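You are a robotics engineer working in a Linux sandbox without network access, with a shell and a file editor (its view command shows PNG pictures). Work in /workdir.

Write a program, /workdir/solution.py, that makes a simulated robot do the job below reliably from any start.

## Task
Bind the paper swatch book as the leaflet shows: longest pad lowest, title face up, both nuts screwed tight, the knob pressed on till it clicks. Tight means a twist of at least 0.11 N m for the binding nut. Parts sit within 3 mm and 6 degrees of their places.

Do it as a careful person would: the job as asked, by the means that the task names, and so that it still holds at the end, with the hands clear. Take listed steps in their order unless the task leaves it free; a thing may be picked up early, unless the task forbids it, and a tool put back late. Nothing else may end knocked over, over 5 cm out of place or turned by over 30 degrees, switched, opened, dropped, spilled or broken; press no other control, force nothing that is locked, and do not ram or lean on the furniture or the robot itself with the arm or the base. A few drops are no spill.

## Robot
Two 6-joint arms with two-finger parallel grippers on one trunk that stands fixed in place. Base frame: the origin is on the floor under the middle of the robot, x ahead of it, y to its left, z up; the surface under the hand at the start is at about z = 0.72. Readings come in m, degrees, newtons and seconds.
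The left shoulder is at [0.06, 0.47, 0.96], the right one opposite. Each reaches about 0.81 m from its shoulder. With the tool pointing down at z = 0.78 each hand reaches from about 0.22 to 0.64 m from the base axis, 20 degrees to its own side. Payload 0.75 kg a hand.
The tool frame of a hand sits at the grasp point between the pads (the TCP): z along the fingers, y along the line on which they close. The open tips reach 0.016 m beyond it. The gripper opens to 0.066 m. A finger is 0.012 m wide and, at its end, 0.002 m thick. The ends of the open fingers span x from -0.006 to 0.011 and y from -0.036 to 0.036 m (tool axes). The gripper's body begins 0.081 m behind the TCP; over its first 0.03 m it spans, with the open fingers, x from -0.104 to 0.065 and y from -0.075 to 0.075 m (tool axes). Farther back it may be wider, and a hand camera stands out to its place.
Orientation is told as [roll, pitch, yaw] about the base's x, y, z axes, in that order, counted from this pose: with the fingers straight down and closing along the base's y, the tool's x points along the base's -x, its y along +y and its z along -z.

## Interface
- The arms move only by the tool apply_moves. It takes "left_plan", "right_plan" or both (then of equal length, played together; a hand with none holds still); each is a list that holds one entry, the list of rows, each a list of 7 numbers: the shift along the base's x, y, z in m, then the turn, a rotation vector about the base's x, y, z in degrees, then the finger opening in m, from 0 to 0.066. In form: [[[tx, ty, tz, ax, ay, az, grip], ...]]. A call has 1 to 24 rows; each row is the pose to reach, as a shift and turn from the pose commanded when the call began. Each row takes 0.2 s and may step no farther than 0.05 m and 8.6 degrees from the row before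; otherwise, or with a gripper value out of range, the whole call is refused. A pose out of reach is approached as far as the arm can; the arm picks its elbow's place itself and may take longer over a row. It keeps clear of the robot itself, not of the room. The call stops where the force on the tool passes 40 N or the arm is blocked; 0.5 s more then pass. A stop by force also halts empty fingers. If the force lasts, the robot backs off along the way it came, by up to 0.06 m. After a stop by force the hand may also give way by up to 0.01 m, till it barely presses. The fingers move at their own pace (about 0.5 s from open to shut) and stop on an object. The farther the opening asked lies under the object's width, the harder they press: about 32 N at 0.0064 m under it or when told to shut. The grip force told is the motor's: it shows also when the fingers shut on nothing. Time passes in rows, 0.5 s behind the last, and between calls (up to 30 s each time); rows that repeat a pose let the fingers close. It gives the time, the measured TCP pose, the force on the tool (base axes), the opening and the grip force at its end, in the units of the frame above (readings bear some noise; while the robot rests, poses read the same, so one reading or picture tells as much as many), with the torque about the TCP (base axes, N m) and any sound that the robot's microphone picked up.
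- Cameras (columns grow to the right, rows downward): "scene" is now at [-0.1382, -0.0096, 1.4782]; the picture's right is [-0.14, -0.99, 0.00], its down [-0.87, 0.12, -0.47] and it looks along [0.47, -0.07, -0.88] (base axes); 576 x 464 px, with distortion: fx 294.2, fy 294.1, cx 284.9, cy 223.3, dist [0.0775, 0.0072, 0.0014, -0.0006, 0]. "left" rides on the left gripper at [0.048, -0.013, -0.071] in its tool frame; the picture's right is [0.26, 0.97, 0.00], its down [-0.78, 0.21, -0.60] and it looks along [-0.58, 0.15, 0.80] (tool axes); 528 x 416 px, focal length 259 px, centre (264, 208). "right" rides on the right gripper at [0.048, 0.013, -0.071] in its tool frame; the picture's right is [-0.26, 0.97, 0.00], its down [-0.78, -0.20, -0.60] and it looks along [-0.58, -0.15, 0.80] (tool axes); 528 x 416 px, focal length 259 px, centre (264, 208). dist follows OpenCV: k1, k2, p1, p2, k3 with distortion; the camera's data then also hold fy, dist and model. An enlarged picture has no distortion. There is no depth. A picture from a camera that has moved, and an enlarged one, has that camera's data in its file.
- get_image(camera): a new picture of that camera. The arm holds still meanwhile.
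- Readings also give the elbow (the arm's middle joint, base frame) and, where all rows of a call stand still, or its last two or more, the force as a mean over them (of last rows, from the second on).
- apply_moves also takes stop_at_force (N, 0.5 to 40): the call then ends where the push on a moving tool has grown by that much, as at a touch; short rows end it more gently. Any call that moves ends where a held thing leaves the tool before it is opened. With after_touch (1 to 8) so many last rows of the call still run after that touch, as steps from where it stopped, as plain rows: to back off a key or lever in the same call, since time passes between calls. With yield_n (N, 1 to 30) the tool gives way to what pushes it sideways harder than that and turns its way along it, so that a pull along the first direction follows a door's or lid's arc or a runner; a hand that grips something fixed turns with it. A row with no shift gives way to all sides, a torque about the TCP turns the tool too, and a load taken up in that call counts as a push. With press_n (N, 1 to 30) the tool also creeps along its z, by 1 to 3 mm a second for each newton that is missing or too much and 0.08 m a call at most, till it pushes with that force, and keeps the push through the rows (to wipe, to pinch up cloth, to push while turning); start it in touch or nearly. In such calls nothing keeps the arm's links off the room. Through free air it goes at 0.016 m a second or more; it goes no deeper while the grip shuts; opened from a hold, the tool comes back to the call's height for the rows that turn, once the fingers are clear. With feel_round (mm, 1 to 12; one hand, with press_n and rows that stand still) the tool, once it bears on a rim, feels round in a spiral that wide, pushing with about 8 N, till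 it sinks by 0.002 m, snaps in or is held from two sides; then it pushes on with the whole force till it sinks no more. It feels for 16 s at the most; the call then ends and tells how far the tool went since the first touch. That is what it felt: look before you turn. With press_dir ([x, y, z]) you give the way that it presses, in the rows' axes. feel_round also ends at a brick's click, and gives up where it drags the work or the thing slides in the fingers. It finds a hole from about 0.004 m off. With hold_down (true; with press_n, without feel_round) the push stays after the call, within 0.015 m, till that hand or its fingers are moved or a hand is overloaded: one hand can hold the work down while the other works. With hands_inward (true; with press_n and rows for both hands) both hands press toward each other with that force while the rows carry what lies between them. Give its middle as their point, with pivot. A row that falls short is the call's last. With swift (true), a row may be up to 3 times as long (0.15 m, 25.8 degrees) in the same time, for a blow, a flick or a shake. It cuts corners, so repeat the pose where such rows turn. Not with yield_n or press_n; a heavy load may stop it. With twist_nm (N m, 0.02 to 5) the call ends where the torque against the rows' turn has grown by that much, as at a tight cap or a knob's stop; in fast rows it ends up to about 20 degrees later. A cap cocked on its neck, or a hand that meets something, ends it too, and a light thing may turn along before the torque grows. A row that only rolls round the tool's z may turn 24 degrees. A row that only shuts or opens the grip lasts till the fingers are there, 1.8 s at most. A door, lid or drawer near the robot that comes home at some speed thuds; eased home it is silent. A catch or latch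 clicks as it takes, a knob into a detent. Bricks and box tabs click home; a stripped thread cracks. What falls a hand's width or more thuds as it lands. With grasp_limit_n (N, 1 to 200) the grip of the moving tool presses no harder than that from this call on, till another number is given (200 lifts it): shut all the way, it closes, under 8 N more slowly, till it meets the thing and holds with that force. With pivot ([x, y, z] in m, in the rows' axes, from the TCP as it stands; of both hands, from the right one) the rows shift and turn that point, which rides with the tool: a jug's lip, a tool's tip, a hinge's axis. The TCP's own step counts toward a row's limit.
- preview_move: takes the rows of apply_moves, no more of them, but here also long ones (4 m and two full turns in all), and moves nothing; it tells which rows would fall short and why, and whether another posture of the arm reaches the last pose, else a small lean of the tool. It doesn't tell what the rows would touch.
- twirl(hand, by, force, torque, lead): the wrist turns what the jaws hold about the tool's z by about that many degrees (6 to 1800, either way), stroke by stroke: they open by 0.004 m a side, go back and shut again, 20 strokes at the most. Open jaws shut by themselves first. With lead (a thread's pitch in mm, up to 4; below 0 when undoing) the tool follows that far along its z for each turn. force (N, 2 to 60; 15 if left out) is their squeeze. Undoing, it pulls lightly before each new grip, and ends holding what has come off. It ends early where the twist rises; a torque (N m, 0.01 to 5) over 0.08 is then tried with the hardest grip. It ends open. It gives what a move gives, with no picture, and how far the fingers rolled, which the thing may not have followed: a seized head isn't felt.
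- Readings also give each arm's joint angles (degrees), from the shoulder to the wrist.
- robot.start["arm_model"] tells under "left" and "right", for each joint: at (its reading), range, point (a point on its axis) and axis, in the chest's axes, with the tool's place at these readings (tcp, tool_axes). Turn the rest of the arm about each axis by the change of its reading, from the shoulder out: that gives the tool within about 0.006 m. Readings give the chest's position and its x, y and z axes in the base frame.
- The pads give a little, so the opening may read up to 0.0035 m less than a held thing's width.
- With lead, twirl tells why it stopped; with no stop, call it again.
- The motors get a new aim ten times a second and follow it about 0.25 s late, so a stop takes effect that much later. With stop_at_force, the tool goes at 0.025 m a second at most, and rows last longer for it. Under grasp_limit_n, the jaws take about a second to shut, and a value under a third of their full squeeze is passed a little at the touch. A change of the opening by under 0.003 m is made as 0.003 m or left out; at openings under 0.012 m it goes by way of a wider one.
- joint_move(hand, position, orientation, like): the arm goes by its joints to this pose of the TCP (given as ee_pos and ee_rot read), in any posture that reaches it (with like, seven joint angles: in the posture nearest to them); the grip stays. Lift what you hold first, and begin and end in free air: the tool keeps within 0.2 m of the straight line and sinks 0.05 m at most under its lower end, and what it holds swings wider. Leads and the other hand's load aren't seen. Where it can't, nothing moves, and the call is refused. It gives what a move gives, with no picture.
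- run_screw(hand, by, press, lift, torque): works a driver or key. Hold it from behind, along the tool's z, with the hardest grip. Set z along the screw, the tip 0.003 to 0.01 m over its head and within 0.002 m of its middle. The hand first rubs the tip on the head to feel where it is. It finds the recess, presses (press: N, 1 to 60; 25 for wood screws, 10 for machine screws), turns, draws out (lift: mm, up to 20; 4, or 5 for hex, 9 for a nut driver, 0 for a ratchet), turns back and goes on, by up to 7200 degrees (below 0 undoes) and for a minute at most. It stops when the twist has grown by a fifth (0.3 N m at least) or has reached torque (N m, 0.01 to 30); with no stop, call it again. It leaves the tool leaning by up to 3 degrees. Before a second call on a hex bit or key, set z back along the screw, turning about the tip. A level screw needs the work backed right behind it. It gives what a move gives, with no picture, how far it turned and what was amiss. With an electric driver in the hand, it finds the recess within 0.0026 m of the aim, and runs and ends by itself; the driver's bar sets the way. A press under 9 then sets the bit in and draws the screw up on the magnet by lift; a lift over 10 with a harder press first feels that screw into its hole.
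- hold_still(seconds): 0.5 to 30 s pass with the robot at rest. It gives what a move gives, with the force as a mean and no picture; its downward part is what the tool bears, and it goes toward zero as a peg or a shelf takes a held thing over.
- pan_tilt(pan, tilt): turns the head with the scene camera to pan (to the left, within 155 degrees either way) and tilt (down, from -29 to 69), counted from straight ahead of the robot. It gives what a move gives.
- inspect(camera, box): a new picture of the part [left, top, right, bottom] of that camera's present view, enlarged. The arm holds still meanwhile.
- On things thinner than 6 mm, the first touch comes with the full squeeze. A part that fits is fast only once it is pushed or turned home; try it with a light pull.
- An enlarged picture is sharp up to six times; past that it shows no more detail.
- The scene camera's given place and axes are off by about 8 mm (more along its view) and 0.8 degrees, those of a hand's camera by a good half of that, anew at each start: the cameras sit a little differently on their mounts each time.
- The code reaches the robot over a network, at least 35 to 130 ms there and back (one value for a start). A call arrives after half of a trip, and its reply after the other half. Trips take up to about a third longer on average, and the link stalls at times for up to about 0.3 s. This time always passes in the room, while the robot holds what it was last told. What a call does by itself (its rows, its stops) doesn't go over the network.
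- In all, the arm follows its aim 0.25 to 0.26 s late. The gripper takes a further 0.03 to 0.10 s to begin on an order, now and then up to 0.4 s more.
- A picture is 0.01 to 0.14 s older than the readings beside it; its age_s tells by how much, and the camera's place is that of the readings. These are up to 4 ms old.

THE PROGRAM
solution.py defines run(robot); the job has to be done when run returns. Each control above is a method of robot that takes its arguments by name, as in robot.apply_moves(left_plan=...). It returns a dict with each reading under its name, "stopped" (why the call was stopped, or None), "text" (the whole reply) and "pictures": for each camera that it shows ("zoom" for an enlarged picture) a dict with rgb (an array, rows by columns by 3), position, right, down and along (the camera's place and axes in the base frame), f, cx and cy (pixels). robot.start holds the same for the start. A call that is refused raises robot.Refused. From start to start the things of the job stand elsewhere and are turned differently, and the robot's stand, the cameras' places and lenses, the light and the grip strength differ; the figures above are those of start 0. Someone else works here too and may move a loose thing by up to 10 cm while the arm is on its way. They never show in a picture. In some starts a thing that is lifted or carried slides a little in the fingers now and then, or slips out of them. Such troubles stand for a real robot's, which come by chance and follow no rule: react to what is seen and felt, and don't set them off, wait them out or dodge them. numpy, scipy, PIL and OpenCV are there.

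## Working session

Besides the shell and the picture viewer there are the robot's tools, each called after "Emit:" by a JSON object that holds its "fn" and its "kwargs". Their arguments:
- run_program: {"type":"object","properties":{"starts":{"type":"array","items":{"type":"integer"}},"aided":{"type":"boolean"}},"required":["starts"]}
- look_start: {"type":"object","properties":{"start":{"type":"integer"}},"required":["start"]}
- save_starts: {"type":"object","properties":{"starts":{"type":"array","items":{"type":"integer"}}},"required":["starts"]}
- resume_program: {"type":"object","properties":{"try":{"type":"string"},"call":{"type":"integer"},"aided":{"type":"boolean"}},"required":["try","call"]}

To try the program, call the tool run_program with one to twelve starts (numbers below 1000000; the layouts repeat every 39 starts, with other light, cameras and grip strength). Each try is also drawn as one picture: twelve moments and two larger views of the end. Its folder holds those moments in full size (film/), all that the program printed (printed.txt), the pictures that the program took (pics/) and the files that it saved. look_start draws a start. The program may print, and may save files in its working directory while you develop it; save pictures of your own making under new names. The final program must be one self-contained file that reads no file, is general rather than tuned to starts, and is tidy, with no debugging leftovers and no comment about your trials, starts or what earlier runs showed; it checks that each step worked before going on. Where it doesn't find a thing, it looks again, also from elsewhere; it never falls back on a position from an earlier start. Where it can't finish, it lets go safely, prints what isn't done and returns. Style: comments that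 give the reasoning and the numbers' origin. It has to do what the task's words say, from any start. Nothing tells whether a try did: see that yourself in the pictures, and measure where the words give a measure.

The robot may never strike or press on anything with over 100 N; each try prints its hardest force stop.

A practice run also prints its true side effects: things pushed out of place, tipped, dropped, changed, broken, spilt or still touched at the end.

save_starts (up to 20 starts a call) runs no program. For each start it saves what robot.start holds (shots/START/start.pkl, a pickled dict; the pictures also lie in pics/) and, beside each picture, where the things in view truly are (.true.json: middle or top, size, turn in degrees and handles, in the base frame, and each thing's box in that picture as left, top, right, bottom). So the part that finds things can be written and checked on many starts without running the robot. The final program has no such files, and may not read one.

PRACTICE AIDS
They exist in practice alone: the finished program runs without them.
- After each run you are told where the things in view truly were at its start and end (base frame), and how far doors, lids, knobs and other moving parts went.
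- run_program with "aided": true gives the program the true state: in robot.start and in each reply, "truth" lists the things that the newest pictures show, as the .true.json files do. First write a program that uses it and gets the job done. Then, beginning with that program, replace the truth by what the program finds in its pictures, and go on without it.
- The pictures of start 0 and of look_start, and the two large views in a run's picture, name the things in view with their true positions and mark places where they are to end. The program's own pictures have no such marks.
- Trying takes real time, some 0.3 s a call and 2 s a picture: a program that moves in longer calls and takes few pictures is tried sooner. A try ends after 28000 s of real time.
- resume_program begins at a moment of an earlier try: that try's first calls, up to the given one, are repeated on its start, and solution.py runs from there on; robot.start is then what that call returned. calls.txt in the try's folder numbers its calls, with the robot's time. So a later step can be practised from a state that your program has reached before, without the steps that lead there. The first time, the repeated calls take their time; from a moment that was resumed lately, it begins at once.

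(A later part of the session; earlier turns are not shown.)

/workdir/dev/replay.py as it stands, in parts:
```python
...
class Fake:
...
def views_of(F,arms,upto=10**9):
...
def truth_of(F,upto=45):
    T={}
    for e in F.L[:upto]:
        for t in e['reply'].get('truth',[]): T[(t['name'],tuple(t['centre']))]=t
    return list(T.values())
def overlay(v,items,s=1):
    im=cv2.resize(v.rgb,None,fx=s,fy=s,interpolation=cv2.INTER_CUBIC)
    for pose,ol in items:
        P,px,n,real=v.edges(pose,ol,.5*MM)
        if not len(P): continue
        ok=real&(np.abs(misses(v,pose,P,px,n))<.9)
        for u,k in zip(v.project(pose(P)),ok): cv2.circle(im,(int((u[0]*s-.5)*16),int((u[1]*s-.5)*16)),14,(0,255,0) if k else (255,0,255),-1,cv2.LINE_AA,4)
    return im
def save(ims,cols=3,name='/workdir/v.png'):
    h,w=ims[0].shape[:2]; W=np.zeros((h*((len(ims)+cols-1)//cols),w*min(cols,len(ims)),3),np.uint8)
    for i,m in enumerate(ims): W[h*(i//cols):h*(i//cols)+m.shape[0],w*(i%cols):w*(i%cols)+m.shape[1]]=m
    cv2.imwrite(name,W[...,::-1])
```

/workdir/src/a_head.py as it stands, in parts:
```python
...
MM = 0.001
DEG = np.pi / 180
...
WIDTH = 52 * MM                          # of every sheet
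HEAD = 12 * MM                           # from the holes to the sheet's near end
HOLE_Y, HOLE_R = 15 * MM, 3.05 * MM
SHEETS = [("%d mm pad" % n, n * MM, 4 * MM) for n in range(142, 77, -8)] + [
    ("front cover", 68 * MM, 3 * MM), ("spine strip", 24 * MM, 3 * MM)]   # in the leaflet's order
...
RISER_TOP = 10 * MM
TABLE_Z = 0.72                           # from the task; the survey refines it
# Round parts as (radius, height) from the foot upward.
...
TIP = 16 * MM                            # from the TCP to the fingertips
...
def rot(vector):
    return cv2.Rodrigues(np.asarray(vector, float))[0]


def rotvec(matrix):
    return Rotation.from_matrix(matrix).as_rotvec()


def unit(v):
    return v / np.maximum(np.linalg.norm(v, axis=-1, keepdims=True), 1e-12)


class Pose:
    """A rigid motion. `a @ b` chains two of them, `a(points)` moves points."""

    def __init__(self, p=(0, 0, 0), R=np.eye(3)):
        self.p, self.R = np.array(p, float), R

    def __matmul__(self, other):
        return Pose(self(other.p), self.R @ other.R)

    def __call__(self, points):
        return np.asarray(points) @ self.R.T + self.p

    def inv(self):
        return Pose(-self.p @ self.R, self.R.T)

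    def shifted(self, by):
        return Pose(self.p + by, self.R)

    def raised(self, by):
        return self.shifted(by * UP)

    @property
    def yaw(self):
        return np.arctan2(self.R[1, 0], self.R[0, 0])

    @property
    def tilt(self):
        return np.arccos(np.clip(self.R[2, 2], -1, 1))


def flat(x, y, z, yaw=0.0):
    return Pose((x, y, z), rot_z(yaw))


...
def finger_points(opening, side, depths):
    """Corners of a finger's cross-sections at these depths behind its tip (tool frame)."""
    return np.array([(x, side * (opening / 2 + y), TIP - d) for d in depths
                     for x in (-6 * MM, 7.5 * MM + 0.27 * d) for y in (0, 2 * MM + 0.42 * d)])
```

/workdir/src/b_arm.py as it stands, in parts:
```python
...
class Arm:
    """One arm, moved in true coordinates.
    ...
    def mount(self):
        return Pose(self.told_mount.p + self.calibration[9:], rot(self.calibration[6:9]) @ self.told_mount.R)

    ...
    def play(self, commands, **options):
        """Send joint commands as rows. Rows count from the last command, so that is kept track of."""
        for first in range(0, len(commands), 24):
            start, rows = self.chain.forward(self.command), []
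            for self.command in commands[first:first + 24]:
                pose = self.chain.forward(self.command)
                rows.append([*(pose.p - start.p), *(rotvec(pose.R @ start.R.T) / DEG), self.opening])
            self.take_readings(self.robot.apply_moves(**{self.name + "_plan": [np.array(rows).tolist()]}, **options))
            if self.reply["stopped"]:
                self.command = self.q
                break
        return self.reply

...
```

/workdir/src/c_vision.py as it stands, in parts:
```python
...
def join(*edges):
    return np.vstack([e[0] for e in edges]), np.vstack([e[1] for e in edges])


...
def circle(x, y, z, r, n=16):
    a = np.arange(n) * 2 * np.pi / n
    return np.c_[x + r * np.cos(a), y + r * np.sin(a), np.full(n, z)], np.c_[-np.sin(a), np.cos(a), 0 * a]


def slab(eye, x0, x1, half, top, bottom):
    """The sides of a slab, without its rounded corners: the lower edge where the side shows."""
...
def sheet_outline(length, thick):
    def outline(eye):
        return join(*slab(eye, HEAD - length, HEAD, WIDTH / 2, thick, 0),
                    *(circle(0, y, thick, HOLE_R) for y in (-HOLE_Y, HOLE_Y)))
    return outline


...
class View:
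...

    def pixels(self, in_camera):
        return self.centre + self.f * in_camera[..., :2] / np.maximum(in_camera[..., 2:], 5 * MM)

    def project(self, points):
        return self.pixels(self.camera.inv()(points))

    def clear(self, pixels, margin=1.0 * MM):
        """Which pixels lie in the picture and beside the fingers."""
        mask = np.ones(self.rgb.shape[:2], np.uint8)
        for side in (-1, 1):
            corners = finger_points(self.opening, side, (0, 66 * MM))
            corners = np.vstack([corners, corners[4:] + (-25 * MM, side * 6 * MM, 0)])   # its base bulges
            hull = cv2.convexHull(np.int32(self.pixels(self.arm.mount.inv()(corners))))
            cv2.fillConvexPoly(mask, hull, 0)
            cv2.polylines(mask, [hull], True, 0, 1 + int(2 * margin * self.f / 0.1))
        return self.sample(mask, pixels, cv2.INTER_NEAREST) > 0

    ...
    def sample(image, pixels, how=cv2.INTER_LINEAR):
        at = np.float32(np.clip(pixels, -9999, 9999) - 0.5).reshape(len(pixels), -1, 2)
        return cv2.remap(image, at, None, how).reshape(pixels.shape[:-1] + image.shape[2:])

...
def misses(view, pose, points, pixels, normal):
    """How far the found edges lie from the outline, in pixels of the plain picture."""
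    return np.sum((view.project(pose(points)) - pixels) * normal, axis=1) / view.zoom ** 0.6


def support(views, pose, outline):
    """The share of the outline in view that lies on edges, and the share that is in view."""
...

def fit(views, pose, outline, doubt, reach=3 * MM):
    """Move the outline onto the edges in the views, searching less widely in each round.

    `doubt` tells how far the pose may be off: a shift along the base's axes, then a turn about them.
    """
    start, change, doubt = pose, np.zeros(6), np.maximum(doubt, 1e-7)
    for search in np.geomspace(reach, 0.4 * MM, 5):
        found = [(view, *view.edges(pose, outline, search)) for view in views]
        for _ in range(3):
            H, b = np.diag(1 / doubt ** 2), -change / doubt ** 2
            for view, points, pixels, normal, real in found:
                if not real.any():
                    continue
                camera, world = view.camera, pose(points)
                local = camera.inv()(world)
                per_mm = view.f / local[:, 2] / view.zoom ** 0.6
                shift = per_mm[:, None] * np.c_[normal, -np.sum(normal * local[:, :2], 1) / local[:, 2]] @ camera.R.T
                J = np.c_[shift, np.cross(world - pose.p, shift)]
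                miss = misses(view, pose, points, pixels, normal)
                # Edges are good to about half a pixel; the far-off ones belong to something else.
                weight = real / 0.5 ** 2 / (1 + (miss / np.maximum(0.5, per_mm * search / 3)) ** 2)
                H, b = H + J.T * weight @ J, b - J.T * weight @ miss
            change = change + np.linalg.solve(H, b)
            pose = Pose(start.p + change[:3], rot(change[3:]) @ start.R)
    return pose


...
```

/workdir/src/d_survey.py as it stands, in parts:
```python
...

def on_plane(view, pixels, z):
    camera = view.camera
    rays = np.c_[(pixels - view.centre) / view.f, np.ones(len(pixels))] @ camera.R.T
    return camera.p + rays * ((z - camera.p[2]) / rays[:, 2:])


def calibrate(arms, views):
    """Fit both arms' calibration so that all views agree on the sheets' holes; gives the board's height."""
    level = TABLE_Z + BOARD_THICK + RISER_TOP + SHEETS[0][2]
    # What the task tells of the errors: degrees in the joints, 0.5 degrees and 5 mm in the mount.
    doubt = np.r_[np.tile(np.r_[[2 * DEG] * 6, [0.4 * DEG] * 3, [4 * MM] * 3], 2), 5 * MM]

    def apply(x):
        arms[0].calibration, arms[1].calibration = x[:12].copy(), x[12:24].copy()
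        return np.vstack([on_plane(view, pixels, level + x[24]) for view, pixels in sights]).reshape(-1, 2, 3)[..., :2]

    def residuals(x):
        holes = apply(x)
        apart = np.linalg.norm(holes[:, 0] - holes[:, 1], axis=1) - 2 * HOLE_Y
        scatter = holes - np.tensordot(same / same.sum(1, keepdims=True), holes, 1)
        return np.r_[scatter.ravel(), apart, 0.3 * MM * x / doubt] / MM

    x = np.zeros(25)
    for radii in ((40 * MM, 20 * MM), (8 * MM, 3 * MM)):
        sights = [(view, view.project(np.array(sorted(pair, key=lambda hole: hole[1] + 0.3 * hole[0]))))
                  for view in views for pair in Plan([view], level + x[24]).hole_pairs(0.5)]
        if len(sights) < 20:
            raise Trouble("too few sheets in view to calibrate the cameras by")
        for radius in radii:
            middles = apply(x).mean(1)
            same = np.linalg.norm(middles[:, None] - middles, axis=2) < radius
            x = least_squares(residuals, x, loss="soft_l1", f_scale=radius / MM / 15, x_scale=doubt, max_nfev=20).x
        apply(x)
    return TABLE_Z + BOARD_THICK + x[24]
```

View /workdir/v.png

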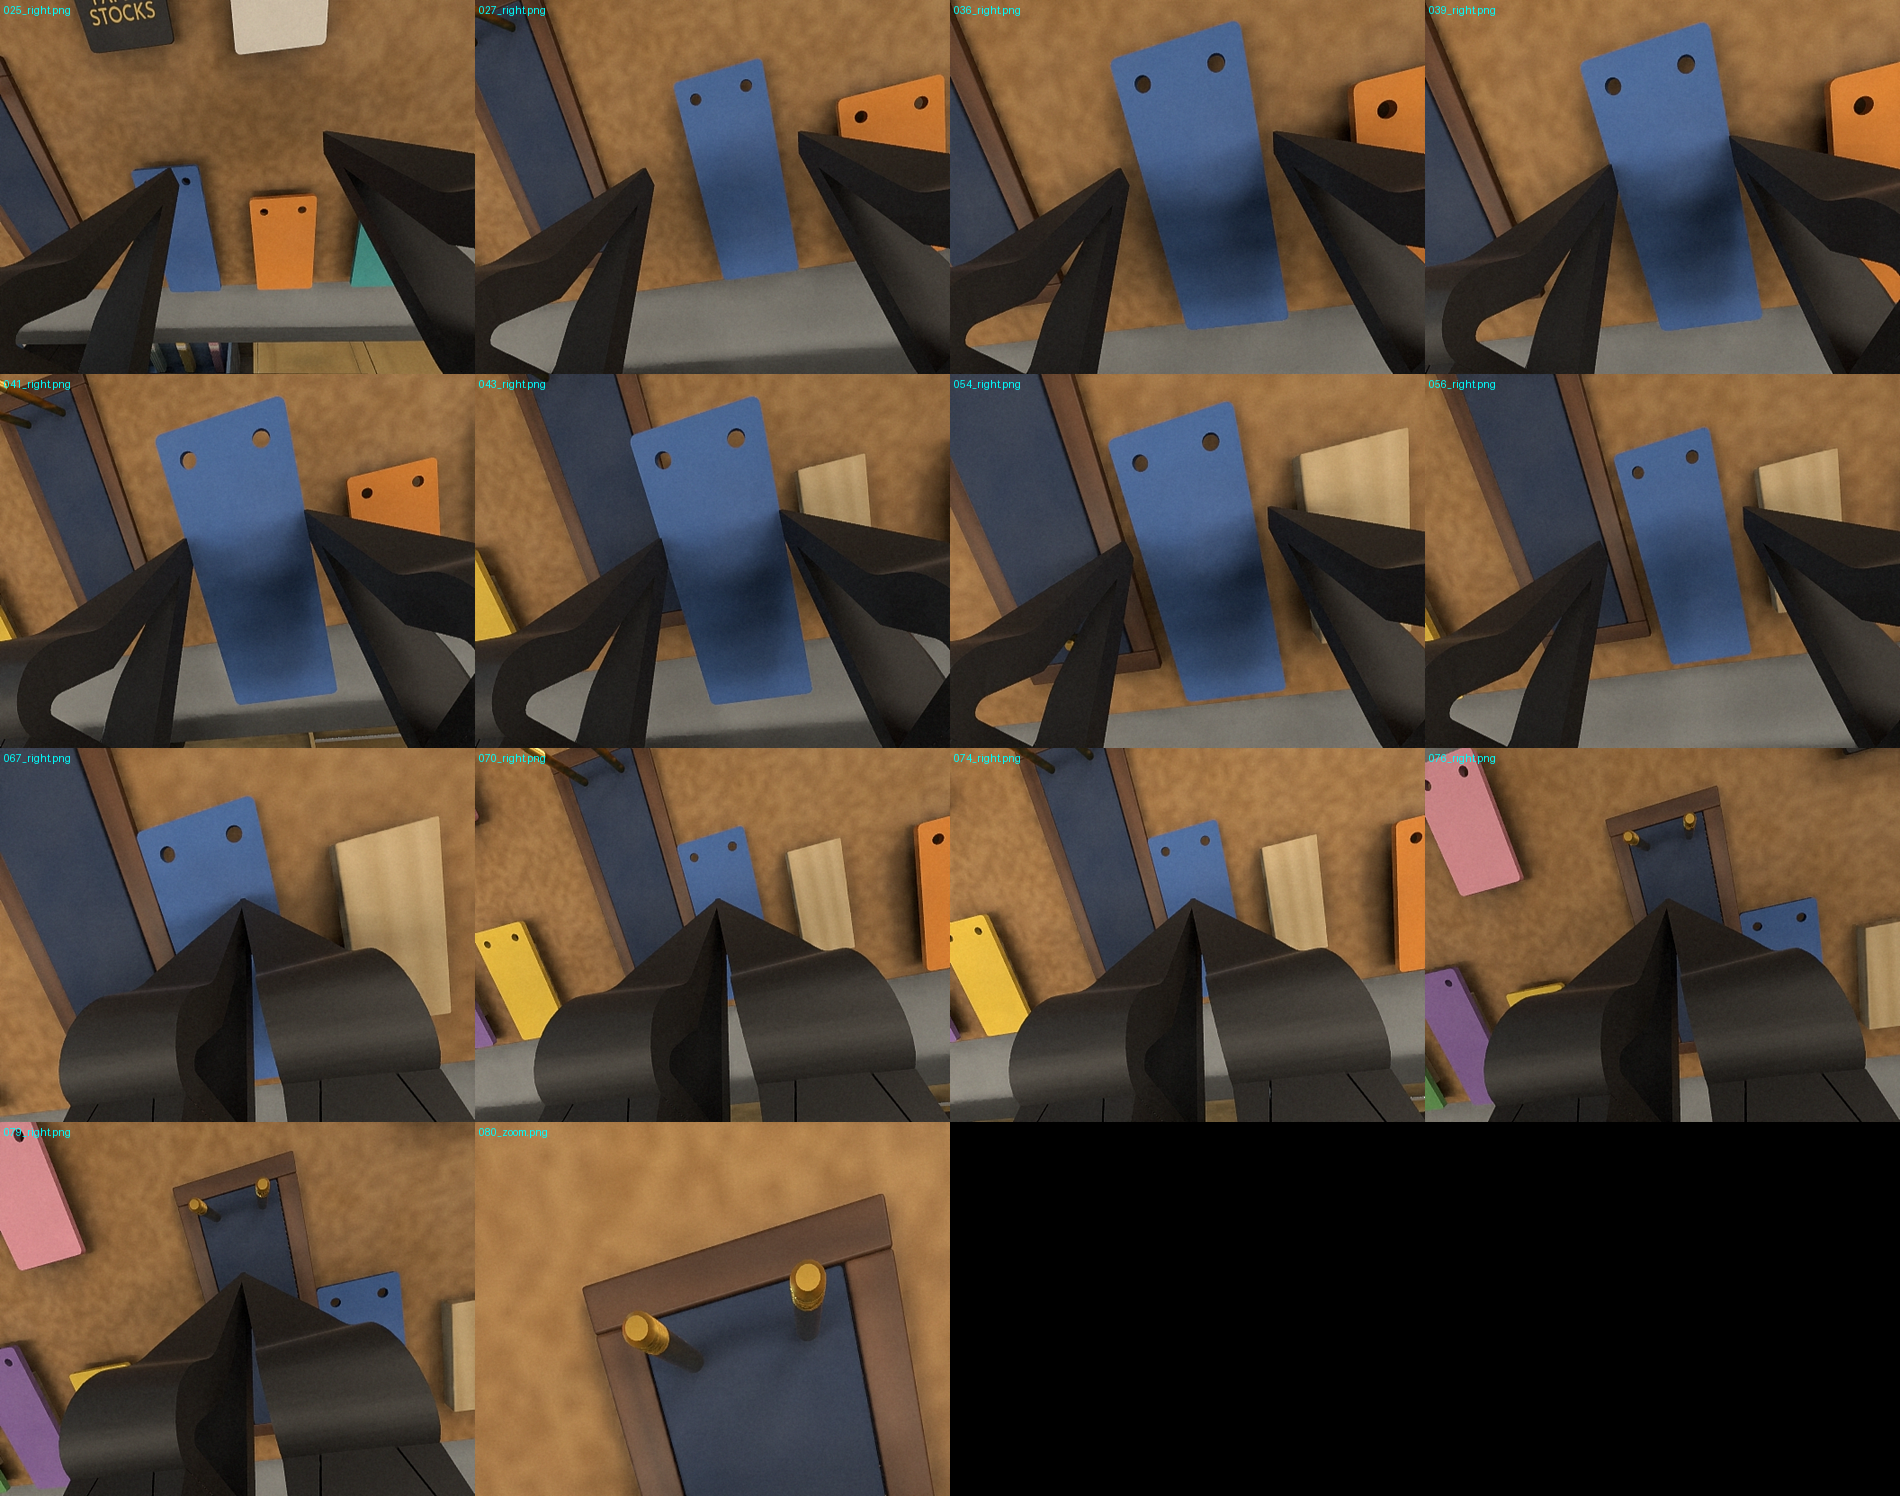

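```bash
cd /workdir && python3 - <<'E'
import re
s=open('src/c_vision.py').read()
a=s.index('def fit(views'); 
s=s[:a]+'''def edge_terms(view, pose, points, pixels, normal, real, search):
    """For a least squares step: the misses, their weights and their slopes by a shift of the points."""
    camera = view.camera
    local = camera.inv()(pose(points))
    scale = view.f / local[:, 2] / view.zoom ** 0.6
    slope = scale[:, None] * np.c_[normal, -np.sum(normal * local[:, :2], 1) / local[:, 2]] @ camera.R.T
    miss = misses(view, pose, points, pixels, normal)
    # Edges are good to about half a pixel; the far-off ones belong to something else.
    return miss, real / 0.5 ** 2 / (1 + (miss / np.maximum(0.5, scale * search / 3)) ** 2), slope


def fit(views, pose, outline, doubt, reach=3 * MM):
    """Move the outline onto the edges in the views, searching less widely in each round.

    `doubt` tells how far the pose may be off: a shift along the base's axes, then a turn about them.
    """
    start, change, doubt = pose, np.zeros(6), np.maximum(doubt, 1e-7)
    for search in np.geomspace(reach, 0.4 * MM, 5):
        found = [(view, view.edges(pose, outline, search)) for view in views]
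        for _ in range(3):
            H, b = np.diag(1 / doubt ** 2), -change / doubt ** 2
            for view, edges in found:
                if len(edges[0]):
                    miss, weight, slope = edge_terms(view, pose, *edges, search)
                    J = np.c_[slope, np.cross(pose(edges[0]) - pose.p, slope)]
                    H, b = H + J.T * weight @ J, b - J.T * weight @ miss
            change = change + np.linalg.solve(H, b)
            pose = Pose(start.p + change[:3], rot(change[3:]) @ start.R)
    return pose


def doubt_of(across, height, yaw=0.0, tilt=0.0):
    return np.array([across, across, height, tilt, tilt, yaw])


class Plan:
    """The views redrawn from straight above, for things at height z, in 1 mm pixels.

    `field` holds each pixel's edge direction as a doubled angle, which is the same for a step up
    and a step down; weak edges count less. Edges at other heights blur out between the views.
    """

    def __init__(self, views, z, area=WORKSPACE):
        self.z, self.corner = z, area[0]
        self.shape = tuple(np.int32((area[1] - area[0]) / MM))
        grid = np.float32(self.place(np.stack(np.mgrid[:self.shape[0], :self.shape[1]], -1)))
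        self.field, self.weight = np.zeros(self.shape, np.complex64), np.zeros(self.shape, np.float32)
        for view in views:
            pixels, rays = view.project(grid), grid - view.camera.p
            steep = np.float32(-unit(rays)[..., 2])
            seen = cv2.erode(np.uint8(view.clear(pixels, 4 * MM) & (steep > 0.55)), np.ones((5, 5)))
            tones = cv2.GaussianBlur(view.sample(view.tones, pixels), (0, 0), 0.5)
            slope = (cv2.Sobel(tones, cv2.CV_32F, 0, 1) + 1j * cv2.Sobel(tones, cv2.CV_32F, 1, 0)) / 8
            weight = seen * steep ** 4
            self.field += weight * np.sum(slope ** 2, 2) / (np.sum(np.abs(slope) ** 2, 2) + 0.25 ** 2)
            self.weight += weight
        self.field /= self.weight + 0.02

    def place(self, cells):
        xy = self.corner + np.asarray(cells) * MM
        return np.concatenate([xy, np.full(xy.shape[:-1] + (1,), self.z)], -1)

    def agreement(self, pose, points, ways):
        """How well the edges agree with this piece of an outline (1 at best)."""
        cells = np.clip(np.int32(np.round((pose(points)[:, :2] - self.corner) / MM)), 0, np.array(self.shape) - 1)
        return -np.mean(self.field[tuple(cells.T)] * (ways @ pose.R.T @ (1, -1j, 0)) ** 2).real

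    def match(self, points, ways):
        """The agreement with this outline for each place."""
        size = int(np.abs(points[:, :2]).max() / MM) + 2
        kernel = np.zeros((2 * size + 1,) * 2, np.complex64)
        np.add.at(kernel, tuple(np.int32(np.round(points[:, :2] / MM)).T + size), -(ways @ (1, 1j, 0)) ** 2)
        kernel /= len(points)
        return sum(cv2.filter2D(np.ascontiguousarray(part(self.field)), -1, np.ascontiguousarray(part(kernel)))
                   for part in (np.real, np.imag))

    def peaks(self, score, least):
        """Where the score has its peaks, best first."""
        cells = np.argwhere((score == maximum_filter(score, 9)) & (score > least))
        cells = cells[np.all((cells > 1) & (cells < np.array(self.shape) - 2), axis=1)]
        cells = cells[np.argsort(-score[tuple(cells.T)])]
        slopes = [(score[tuple((cells + d).T)], score[tuple((cells - d).T)]) for d in ((1, 0), (0, 1))]
        fine = [(a - b) / 2 / np.maximum(2 * score[tuple(cells.T)] - a - b, 1e-6) for a, b in slopes]
        return self.place(cells + np.transpose(fine))

    def rings(self, radius, least):
        return self.peaks(self.match(*circle(0, 0, 0, radius, 64)), least)

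    def hole_pairs(self, least):
        holes = self.rings(HOLE_R, least)[:80]
        return [(a, b) for a, b in itertools.combinations(holes, 2)
                if abs(np.linalg.norm(a - b) - 2 * HOLE_Y) < 3.5 * MM]

    def sheets(self, length):
        """Poses, at the plan's height, where a sheet of this length may lie, each with its score."""
        if not hasattr(self, "pairs"):
            self.pairs = self.hole_pairs(0.25)
        left, right, end, head = slab(np.zeros(3), HEAD - length, HEAD, WIDTH / 2, 0, 0)
        sides, found = join(left, right, head), []
        for a, b in self.pairs:
            yaw = np.arctan2(a[0] - b[0], b[1] - a[1])
            poses = [flat(*(a + b) / 2, yaw + turn + bit * DEG) for turn in (0, np.pi) for bit in range(-4, 5)]
            # All sheets agree on the sides as far as they go; the far end tells the length.
            found.append(max((((self.agreement(pose, *sides) + self.agreement(pose, *end)) / 2, pose)
                              for pose in poses), key=first))
        return sorted(found, key=first, reverse=True)
'''
s=s.replace("return self.sample(mask","return self.sample(mask")
open('src/c_vision.py','w').write(s)
s=open('src/a_head.py').read()
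s=s.replace("TABLE_Z = 0.72 ","WORKSPACE = np.array([(0.16, -0.68), (0.78, 0.58)])      # two corners of all that the arms reach\nTABLE_Z = 0.72 ")
s=s.replace('''class Pose:''','''def first(items):
    return items[0]


class Pose:''')
open('src/a_head.py','w').write(s)
s=open('src/b_arm.py').read()
s=s.replace("for first in range(0, len(commands), 24)","for begin in range(0, len(commands), 24)").replace("commands[first:first + 24]","commands[begin:begin + 24]")
open('src/b_arm.py','w').write(s)
s=open('src/d_survey.py').read()
s+='''

def refine_calibration(arms, views, sheets):
    """Fit the calibration, the sheets' places and their common height to all of their edges."""
    doubt = np.r_[CALIBRATION_DOUBT, CALIBRATION_DOUBT, np.ones(1 + 3 * len(sheets))]
    for search in MM * np.array([4, 3, 2, 2, 1.5, 1, 1, 0.7, 0.5, 0.5]):
        H = np.diag(1 / doubt ** 2)
        b = -H @ np.r_[arms[0].calibration, arms[1].calibration, np.zeros(len(doubt) - 24)]
        for view in views:
            own, camera, motions = 12 * arms.index(view.arm), view.camera, view.camera_slopes()
            for i, sheet in enumerate(sheets):
                edges = view.edges(sheet.pose, sheet.outline, search)
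                if len(edges[0]) < 10 or unit(camera.p - sheet.pose.p)[2] < 0.6:
                    continue
                miss, weight, slope = edge_terms(view, sheet.pose, *edges, search)
                world, J = sheet.pose(edges[0]), np.zeros((len(miss), len(doubt)))
                J[:, own:own + 12] = -np.c_[slope, np.cross(world - camera.p, slope)] @ motions
                J[:, 24] = slope[:, 2]
                J[:, 25 + 3 * i:28 + 3 * i] = np.c_[slope[:, :2], np.cross(world - sheet.pose.p, slope)[:, 2]]
                weight /= 20                     # neighbouring points of an edge err alike
                H, b = H + J.T * weight @ J, b - J.T * weight @ miss
        step = np.linalg.solve(H, b)
        for arm, change in zip(arms, step[:24].reshape(2, 12)):
            arm.calibration = arm.calibration + change
        for sheet, (x, y, yaw) in zip(sheets, step[25:].reshape(-1, 3)):
            sheet.pose = flat(*sheet.pose.p + (x, y, step[24]), sheet.pose.yaw + yaw)
'''
s=s.replace('''    # What the task tells of the errors: degrees in the joints, 0.5 degrees and 5 mm in the mount.
    doubt = np.r_[np.tile(np.r_[[2 * DEG] * 6, [0.4 * DEG] * 3, [4 * MM] * 3], 2), 5 * MM]''','''    doubt = np.r_[CALIBRATION_DOUBT, CALIBRATION_DOUBT, 5 * MM]''')
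s=s.replace('''def on_plane''','''# What the task tells of the errors: degrees in the joints, 0.5 degrees and 5 mm in the mount.
CALIBRATION_DOUBT = np.r_[[2 * DEG] * 6, [0.4 * DEG] * 3, [4 * MM] * 3]


def on_plane''')
open('src/d_survey.py','w').write(s)
s=open('src/c_vision.py').read()
s=s.replace('''    def pixels(self, in_camera):''','''    def camera_slopes(self):
        """How the camera shifts and turns with each number of the calibration."""
        camera, calibration, slopes = self.camera, self.arm.calibration, []
        for nudge in 1e-5 * np.eye(len(calibration)):
            self.arm.calibration = calibration + nudge
            slopes.append(np.r_[self.camera.p - camera.p, rotvec(self.camera.R @ camera.R.T)] / 1e-5)
        self.arm.calibration = calibration
        return np.transpose(slopes)

    def pixels(self, in_camera):''')
open('src/c_vision.py','w').write(s)
E
cat > dev/t2.py <<'E'
exec(open('/workdir/dev/replay.py').read())
class S: pass
for d in sys.argv[1:]:
    F=Fake(d); arms={h:Arm(F,h) for h in('left','right')}; V=views_of(F,arms,45); t0=time.time(); A=list(arms.values())
    z=calibrate(A,V); print(d,'z',round(z,5),'t',round(time.time()-t0,1))
    pl=Plan(V,z+.014); sheets=[]; sc=[]
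    for n,L,th in SHEETS:
        c=pl.sheets(L); s=S(); s.pose=c[0][1].raised(-.004); s.outline=sheet_outline(L,th); s.L=L; sheets.append(s); sc.append((round(c[0][0],2),round(c[1][0],2)))
    print(' ',sc,round(time.time()-t0,1))
    refine_calibration(A,V,sheets); print('  t',round(time.time()-t0,1))
    for a in A: print('  ',a.calibration[:9]/DEG,a.calibration[9:]/MM)
    T=[t for t in truth_of(F) if t['name'] in('swatch pad','front cover','spine strip')]
    E=[]
    for s in sheets:
        t=[t for t in T if abs(t['size'][1]-s.L)<.002 or s.L<.03 and t['name']=='spine strip'][0]
        E.append(np.r_[(s.pose.p-(t['centre'][0]+s.L/2-HEAD,t['centre'][1],.739))/MM,s.pose.yaw/DEG])
    print(np.array(E).T)
    for a in A:
        E=[]
        for s in sheets:
            for v in V:
                p0,ol=s.pose,s.outline
                if v.arm is not a or support([v],p0,ol)[1]<.9 or np.linalg.norm((v.camera.p-p0.p)[:2])>.25: continue
                p=fit([v],p0,ol,doubt_of(.01,.01,.1,.003),2*MM); E.append(np.r_[(p.p-p0.p)/MM,(p.yaw-p0.yaw)/DEG,support([v],p,ol)[0]])
        E=np.array(E); print('  ',a.name,len(E),'med',np.median(E,0),'mad',1.48*np.median(np.abs(E-np.median(E,0)),0),'minsup',np.sort(E[:,4])[:3])
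save([overlay(v,[(s.pose,s.outline) for s in sheets]) for v in V[1::2]],3)
E
python3 dev/t2.py 018_start11 018_start5 018_start20
```

```text
018_start11 z 0.72871 t 8.9
  [(np.float64(0.86), np.float64(0.63)), (np.float64(0.91), np.float64(0.77)), (np.float64(0.92), np.float64(0.47)), (np.float64(0.79), np.float64(0.54)), (np.float64(0.95), np.float64(0.58)), (np.float64(0.94), np.float64(0.52)), (np.float64(0.88), np.float64(0.55)), (np.float64(0.97), np.float64(0.58)), (np.float64(0.97), np.float64(0.5)), (np.float64(0.89), np.float64(0.5)), (np.float64(0.91), np.float64(0.69))] 11.7
  t 13.5
   [ 0.75 -0.19  0.05 -1.19 -2.04  1.91  0.25  0.2  -0.09] [ 2.31  0.86 -3.02]
   [-0.37 -0.23 -0.23 -0.02  0.12 -2.32 -0.01  0.23 -0.05] [ 1.75 -4.27 -1.54]
[[ 5.41  3.24  1.79  5.89  4.86  2.33  6.12  5.2   3.14  3.56  5.61]
 [-2.3  -2.39 -2.81 -2.22 -2.39 -2.46 -3.32 -3.21 -3.74 -3.18 -3.  ]
 [ 1.34  1.34  1.34  1.34  1.34  1.34  1.34  1.34  1.34  1.34  1.34]
 [-0.17 -0.35 -0.24 -0.28 -0.33 -0.29 -0.33 -0.21 -0.34 -0.36 -0.22]]
   left 7 med [-0.23  0.06  0.48 -0.05  0.94] mad [0.49 0.55 1.4  0.11 0.06] minsup [0.83 0.89 0.89]
   right 15 med [-0.09  0.07  0.13 -0.05  0.96] mad [0.49 0.31 0.81 0.1  0.06] minsup [0.74 0.86 0.88]
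018_start5 z 0.72849 t 9.5
  [(np.float64(0.87), np.float64(0.57)), (np.float64(0.9), np.float64(0.51)), (np.float64(0.93), np.float64(0.48)), (np.float64(0.83), np.float64(0.56)), (np.float64(0.95), np.float64(0.48)), (np.float64(0.95), np.float64(0.54)), (np.float64(0.9), np.float64(0.5)), (np.float64(0.96), np.float64(0.63)), (np.float64(0.98), np.float64(0.48)), (np.float64(0.89), np.float64(0.49)), (np.float64(0.94), np.float64(0.69))] 12.1
  t 14.0
   [-0.48 -0.09  0.46  0.73  2.13 -0.67  0.02 -0.02  0.04] [ 2.73 -2.7   1.03]
   [ 0.4  -0.4   0.81 -0.03  0.26 -1.    0.3  -0.42 -0.  ] [-0.14 -4.27 -0.85]
[[-7.65 -5.89 -4.72 -8.13 -7.28 -5.42 -8.41 -7.5  -5.37 -5.8  -7.93]
 [ 1.38  1.61  1.52  1.1   1.24  1.45  2.01  2.07  2.45  2.37  1.94]
 [-1.34 -1.34 -1.34 -1.34 -1.34 -1.34 -1.34 -1.34 -1.34 -1.34 -1.34]
 [ 0.36  0.36  0.39  0.39  0.41  0.32  0.41  0.4   0.26  0.38  0.37]]
   left 15 med [ 0.11 -0.37 -0.77 -0.07  0.98] mad [0.55 0.66 1.33 0.04 0.03] minsup [0.78 0.87 0.92]
   right 17 med [ 0.05  0.11  0.01 -0.02  0.97] mad [0.3  0.27 0.89 0.11 0.04] minsup [0.9  0.91 0.91]
018_start20 z 0.73127 t 9.3
  [(np.float64(0.87), np.float64(0.67)), (np.float64(0.91), np.float64(0.58)), (np.float64(0.93), np.float64(0.57)), (np.float64(0.86), np.float64(0.61)), (np.float64(0.92), np.float64(0.56)), (np.float64(0.93), np.float64(0.58)), (np.float64(0.88), np.float64(0.55)), (np.float64(0.95), np.float64(0.63)), (np.float64(0.97), np.float64(0.49)), (np.float64(0.88), np.float64(0.49)), (np.float64(0.89), np.float64(0.68))] 11.9
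  t 13.8
   [ 0.38 -0.26 -0.05 -3.71  1.24  0.9   0.44  0.27 -0.03] [-3.2   0.04  7.27]
   [ 1.84 -0.32 -0.04 -3.77 -2.24 -0.89 -0.65 -0.12  0.01] [ 3.66 -4.56 -1.08]
[[ 0.97  5.8   8.2  -0.25  1.76  6.91  0.27  2.59  7.81  6.26  1.24]
 [ 5.92  3.64  3.22  6.06  5.11  2.9   7.99  7.2   5.57  5.89  7.7 ]
 [ 2.13  2.13  2.13  2.13  2.13  2.13  2.13  2.13  2.13  2.13  2.13]
 [ 0.72  0.87  0.82  0.57  0.8   0.83  0.75  0.88  0.67  0.97  0.73]]
   left 18 med [ 0.1  -0.08  0.34 -0.03  0.9 ] mad [0.41 0.7  2.25 0.11 0.05] minsup [0.73 0.77 0.81]
   right 17 med [-0.19 -0.22  0.49 -0.03  1.  ] mad [0.39 0.55 1.78 0.12 0.  ] minsup [0.86 0.91 0.94]
```

```bash
cd /workdir && cat > dev/t3.py <<'E'
exec(open('/workdir/dev/replay.py').read())
ims=[]
for d in ['018_start11','018_start22']:
    F=Fake(d); arms={h:Arm(F,h) for h in('left','right')}; V=views_of(F,arms,45)
    for a in arms.values():
        m=np.mean([v.rgb for v in V if v.arm is a],0); m=np.uint8(np.clip(np.sqrt(m/200)*255,0,255))
        v=[v for v in V if v.arm is a][0]
        im=cv2.resize(m,None,fx=4,fy=4,interpolation=cv2.INTER_CUBIC)
        for s in(-1,1):
            for u in v.pixels(a.mount.inv()(finger_points(v.opening,s,(0,.02)))): cv2.circle(im,tuple(np.int32(u*4)),3,(255,0,0),-1)
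        ims.append(im[400:1100,350:1850]); print(v.opening)
save([cv2.resize(i,None,fx=.66,fy=.66) for i in ims],2)
E
python3 dev/t3.py
```

```text
0.066
0.066
0.0659
0.0659
```

View /workdir/v.png

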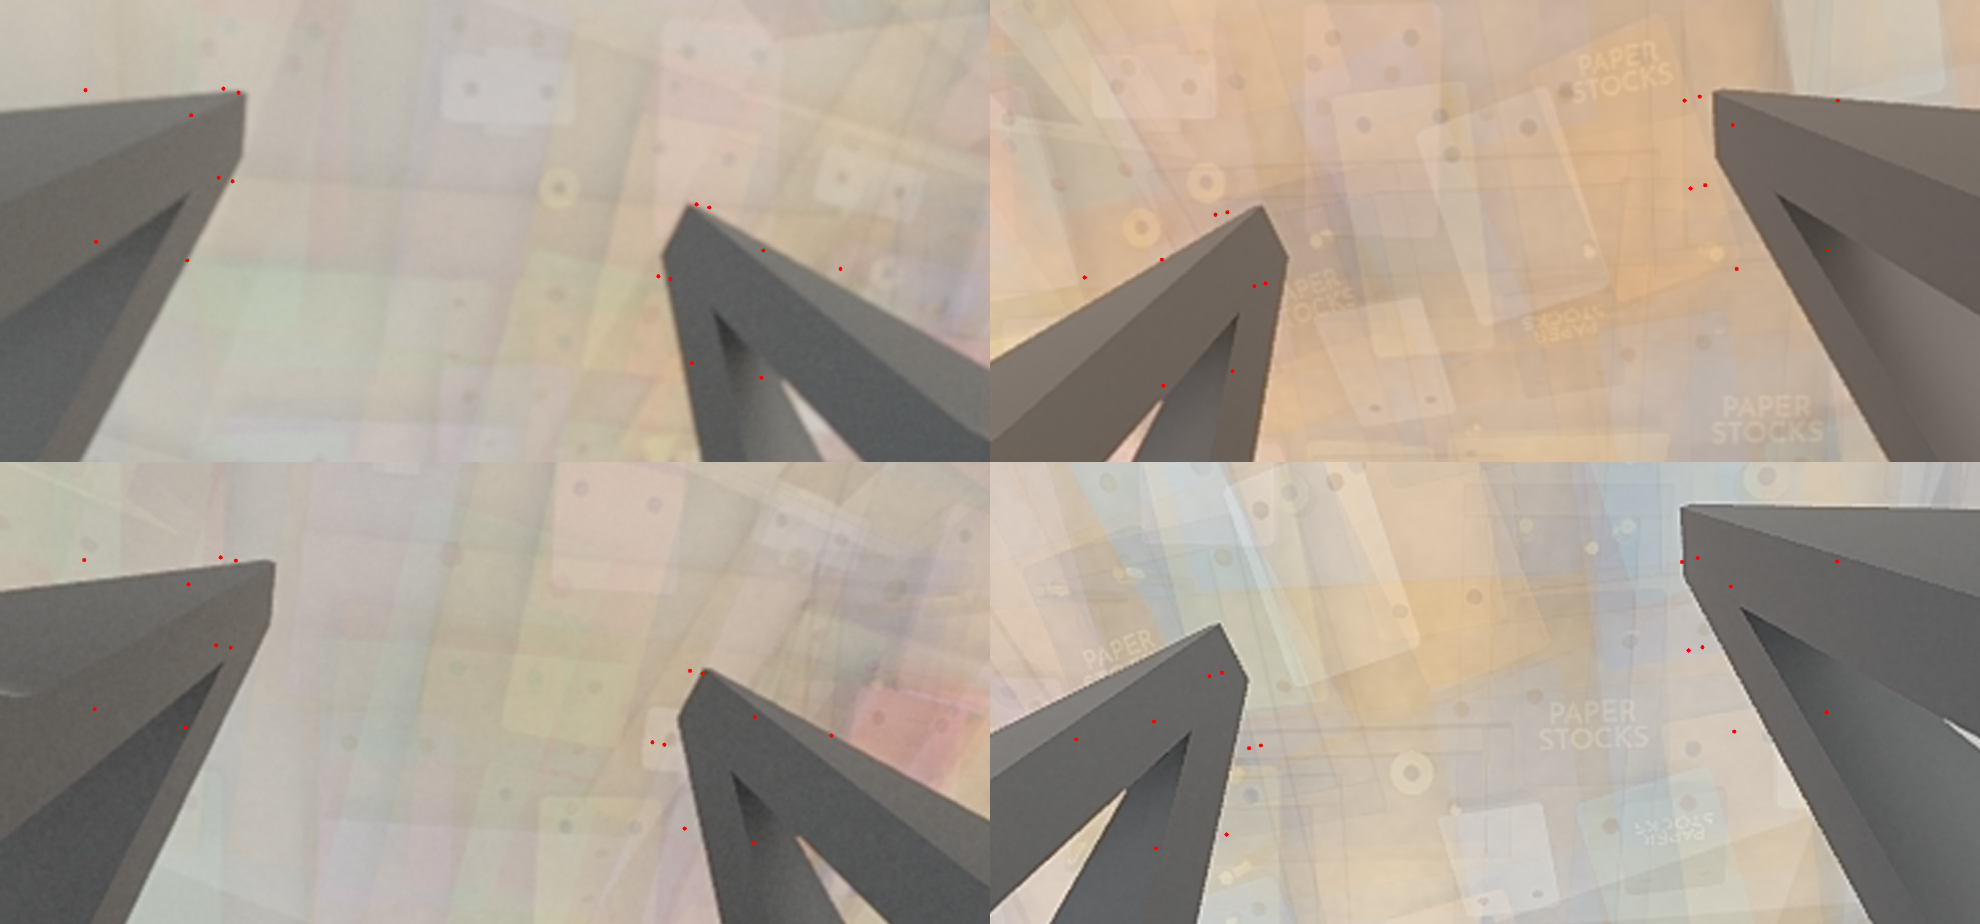

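```bash
cd /workdir && cat > dev/t4.py <<'E'
exec(open('/workdir/dev/replay.py').read())
from scipy.ndimage import map_coordinates
D=[]
for d in ['018_start%d'%i for i in(11,22,5,20,26,17)]:
    F=Fake(d); arms={h:Arm(F,h) for h in('left','right')}; V=views_of(F,arms,45)
    for a in arms.values():
        vs=[v for v in V if v.arm is a]
        m=cv2.resize(np.uint8(np.mean([v.rgb for v in vs],axis=(0,3))),None,fx=3,fy=3,interpolation=cv2.INTER_CUBIC)
        th,b=cv2.threshold(m,0,1,cv2.THRESH_OTSU)
        sd=(cv2.distanceTransform(b,cv2.DIST_L2,0)-cv2.distanceTransform(1-b,cv2.DIST_L2,0))/3
        D.append((a,vs[0],sd,m,th))
def model(g,w):
    h,kx,ky,k0,t=g; P=[]
    for s in(-1,1):
        for d in np.linspace(.002,.02,8): P+=[(h+kx*d,s*(w/2+t+ky*d),TIP-d),(-h-k0*d,s*w/2,TIP-d)]
        for x in np.linspace(-.7,.7,8): P.append((x*h,s*w/2,TIP))
    return np.array(P)
def res(g,sh,a,v,sd):
    u=v.pixels(a.told_mount.shifted(sh).inv()(model(g,v.opening)))
    return map_coordinates(sd,(u*3-.5).T[::-1],order=1)
g=np.array([.005,.2,.35,0,0]); S=[]
for a,v,sd,m,th in D: S.append(least_squares(lambda s:res(g,s*MM,a,v,sd),np.zeros(3)+.01,diff_step=None,loss='soft_l1').x)
sc=np.array([1e-3,.1,.1,.1,1e-3])
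r=least_squares(lambda x:np.concatenate([res(x[:5]*sc,x[5+3*i:8+3*i]*MM,*D[i][:3]) for i in range(12)]),np.r_[g/sc,np.ravel(S)],loss='soft_l1',f_scale=.3)
print(r.x[:5]*sc*[1e3,1,1,1,1e3],np.std(r.fun)); S=r.x[5:].reshape(-1,3); print(np.c_[S,[d[4] for d in D]],S.mean(0))
ims=[]
for (a,v,sd,m,th),s in list(zip(D,S))[4:8]:
    im=np.dstack([m]*3).copy()
    for u in v.pixels(a.told_mount.shifted(s*MM).inv()(model(r.x[:5]*sc,v.opening))): cv2.circle(im,tuple(np.int32(u*3)),2,(255,0,0),-1)
    ims.append(im[330:800,350:1250])
save(ims,2)
E
python3 dev/t4.py
```

```text
[5.11 0.21 0.39 0.19 0.2 ] 0.7640185
[[-1.27 -0.04 -3.6  67.  ]
 [-1.72 -4.42 -2.98 68.  ]
 [-1.67 -4.19 -5.06 62.  ]
 [-8.25 -1.21 -4.49 71.  ]
 [-0.55 -2.53  0.12 70.  ]
 [-4.1  -5.18 -2.02 78.  ]
 [-6.4  -1.3   5.82 87.  ]
 [-0.82 -3.3  -2.8  83.  ]
 [-4.    3.99 -6.26 82.  ]
 [-6.93  2.2   6.12 94.  ]
 [-2.95 -1.9   8.54 62.  ]
 [-4.48  1.94  4.31 74.  ]] [-3.59 -1.33 -0.19]
```

View /workdir/v.png

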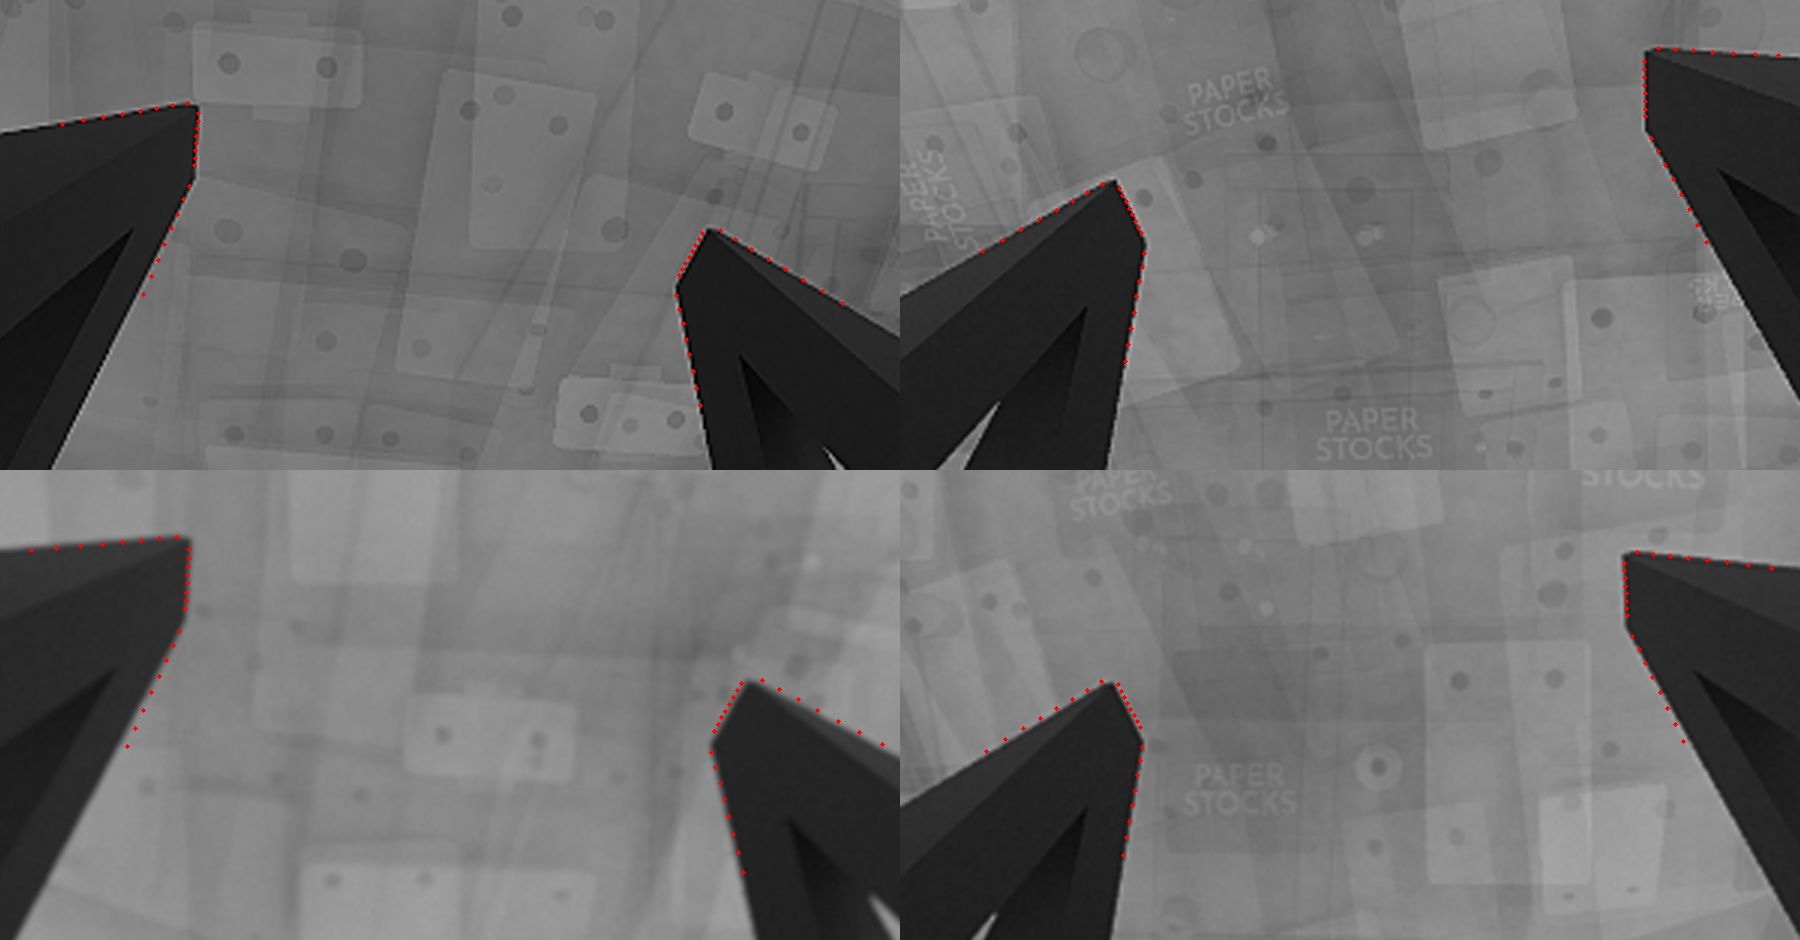

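```bash
cd /workdir && cat > dev/t5.py <<'E'
exec(open('/workdir/dev/replay.py').read())
import inspect as I
src=open('/workdir/src/d_survey.py').read()
src=src[src.index('def refine_calibration'):].replace('refine_calibration','rc2').replace("np.ones(1 + 3 * len(sheets))","np.full(1 + 3 * len(sheets),1e-7)").replace("[4, 3, 2, 2,","[3, 3, 3,3,2, 2,")
exec(src)
class S: pass
out=[]
for d in ['018_start%d'%i for i in(11,22,5,20,26,17)]:
    F=Fake(d); arms={h:Arm(F,h) for h in('left','right')}; V=views_of(F,arms,45); A=list(arms.values())
    z=calibrate(A,V); pl=Plan(V,z+.014); sheets=[]
    for n,L,th in SHEETS:
        c=pl.sheets(L); s=S(); s.pose=c[0][1].raised(-.004); s.outline=sheet_outline(L,th); s.L=L; sheets.append(s)
    refine_calibration(A,V,sheets)
    T=[t for t in truth_of(F) if t['name'] in('swatch pad','front cover','spine strip')]
    P0=[s.pose for s in sheets]; P1=[]
    for s in sheets:
        t=[t for t in T if abs(t['size'][1]-s.L)<.002 or s.L<.03 and t['name']=='spine strip'][0]
        P1.append(flat(t['centre'][0]+s.L/2-HEAD,t['centre'][1],.739))
    for k in(.25,.5,.75,1):
        for s,a,b in zip(sheets,P0,P1): s.pose=flat(*(a.p*(1-k)+b.p*k),a.yaw*(1-k))
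        rc2(A,V,sheets)
    for a in A: print(d,a.calibration[:9]/DEG,a.calibration[9:]/MM, V[0].f); out.append(a.calibration)
pickle.dump(out,open('/workdir/dev/t5.pkl','wb'))
E
python3 dev/t5.py
```

```text
018_start11 [ 0.79 -0.58  0.89 -0.85 -2.06  2.05  0.21  0.61 -0.08] [-0.01  0.35 -3.68] 259.1
018_start11 [ 0.03 -0.45  0.28  0.15 -0.19 -2.33 -0.07  0.31 -0.05] [ 1.17 -4.42 -1.36] 259.1
018_start22 [ 1.08 -0.32  0.6  -2.66 -1.38  4.38  0.4   0.59 -0.16] [ 0.35 -1.42 -5.09] 259.1
018_start22 [ 0.05 -0.04  0.13 -0.87  0.33 -2.15 -0.16 -0.38 -0.07] [-3.82 -2.74 -3.16] 259.1
018_start5 [-0.71  0.36 -0.38  0.38  1.89 -0.92  0.02 -0.47  0.05] [ 5.26 -2.84  1.88] 259.1
018_start5 [-0.1  -0.16  0.25 -0.16  0.32 -1.1   0.19 -0.63 -0.  ] [ 0.92 -4.85 -0.42] 259.1
018_start20 [ 1.17  0.6  -0.92 -3.84  1.55  0.9   0.45  0.17 -0.03] [-2.63  0.22  7.48] 259.1
018_start20 [ 1.47 -0.84  1.07 -3.13 -2.4  -0.8  -0.54  0.22  0.  ] [ 1.43 -3.82 -1.84] 259.1
018_start26 [ 0.1  -0.38  0.91  0.52 -2.43  5.05 -0.05  0.25 -0.23] [-2.83  3.64 -7.88] 259.1
018_start26 [ 0.33 -1.05  1.53  0.39 -2.91  4.01 -0.17  0.69  0.12] [-6.13  3.1   5.51] 259.1
018_start17 [-0.61 -1.01  0.97  2.22 -1.08 -0.9  -0.03  0.09  0.05] [-0.16 -1.66 10.48] 259.1
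018_start17 [-0.62  0.43 -0.4   0.89  1.09 -0.44 -0.29 -0.15 -0.03] [0.67 1.97 4.38] 259.1
```

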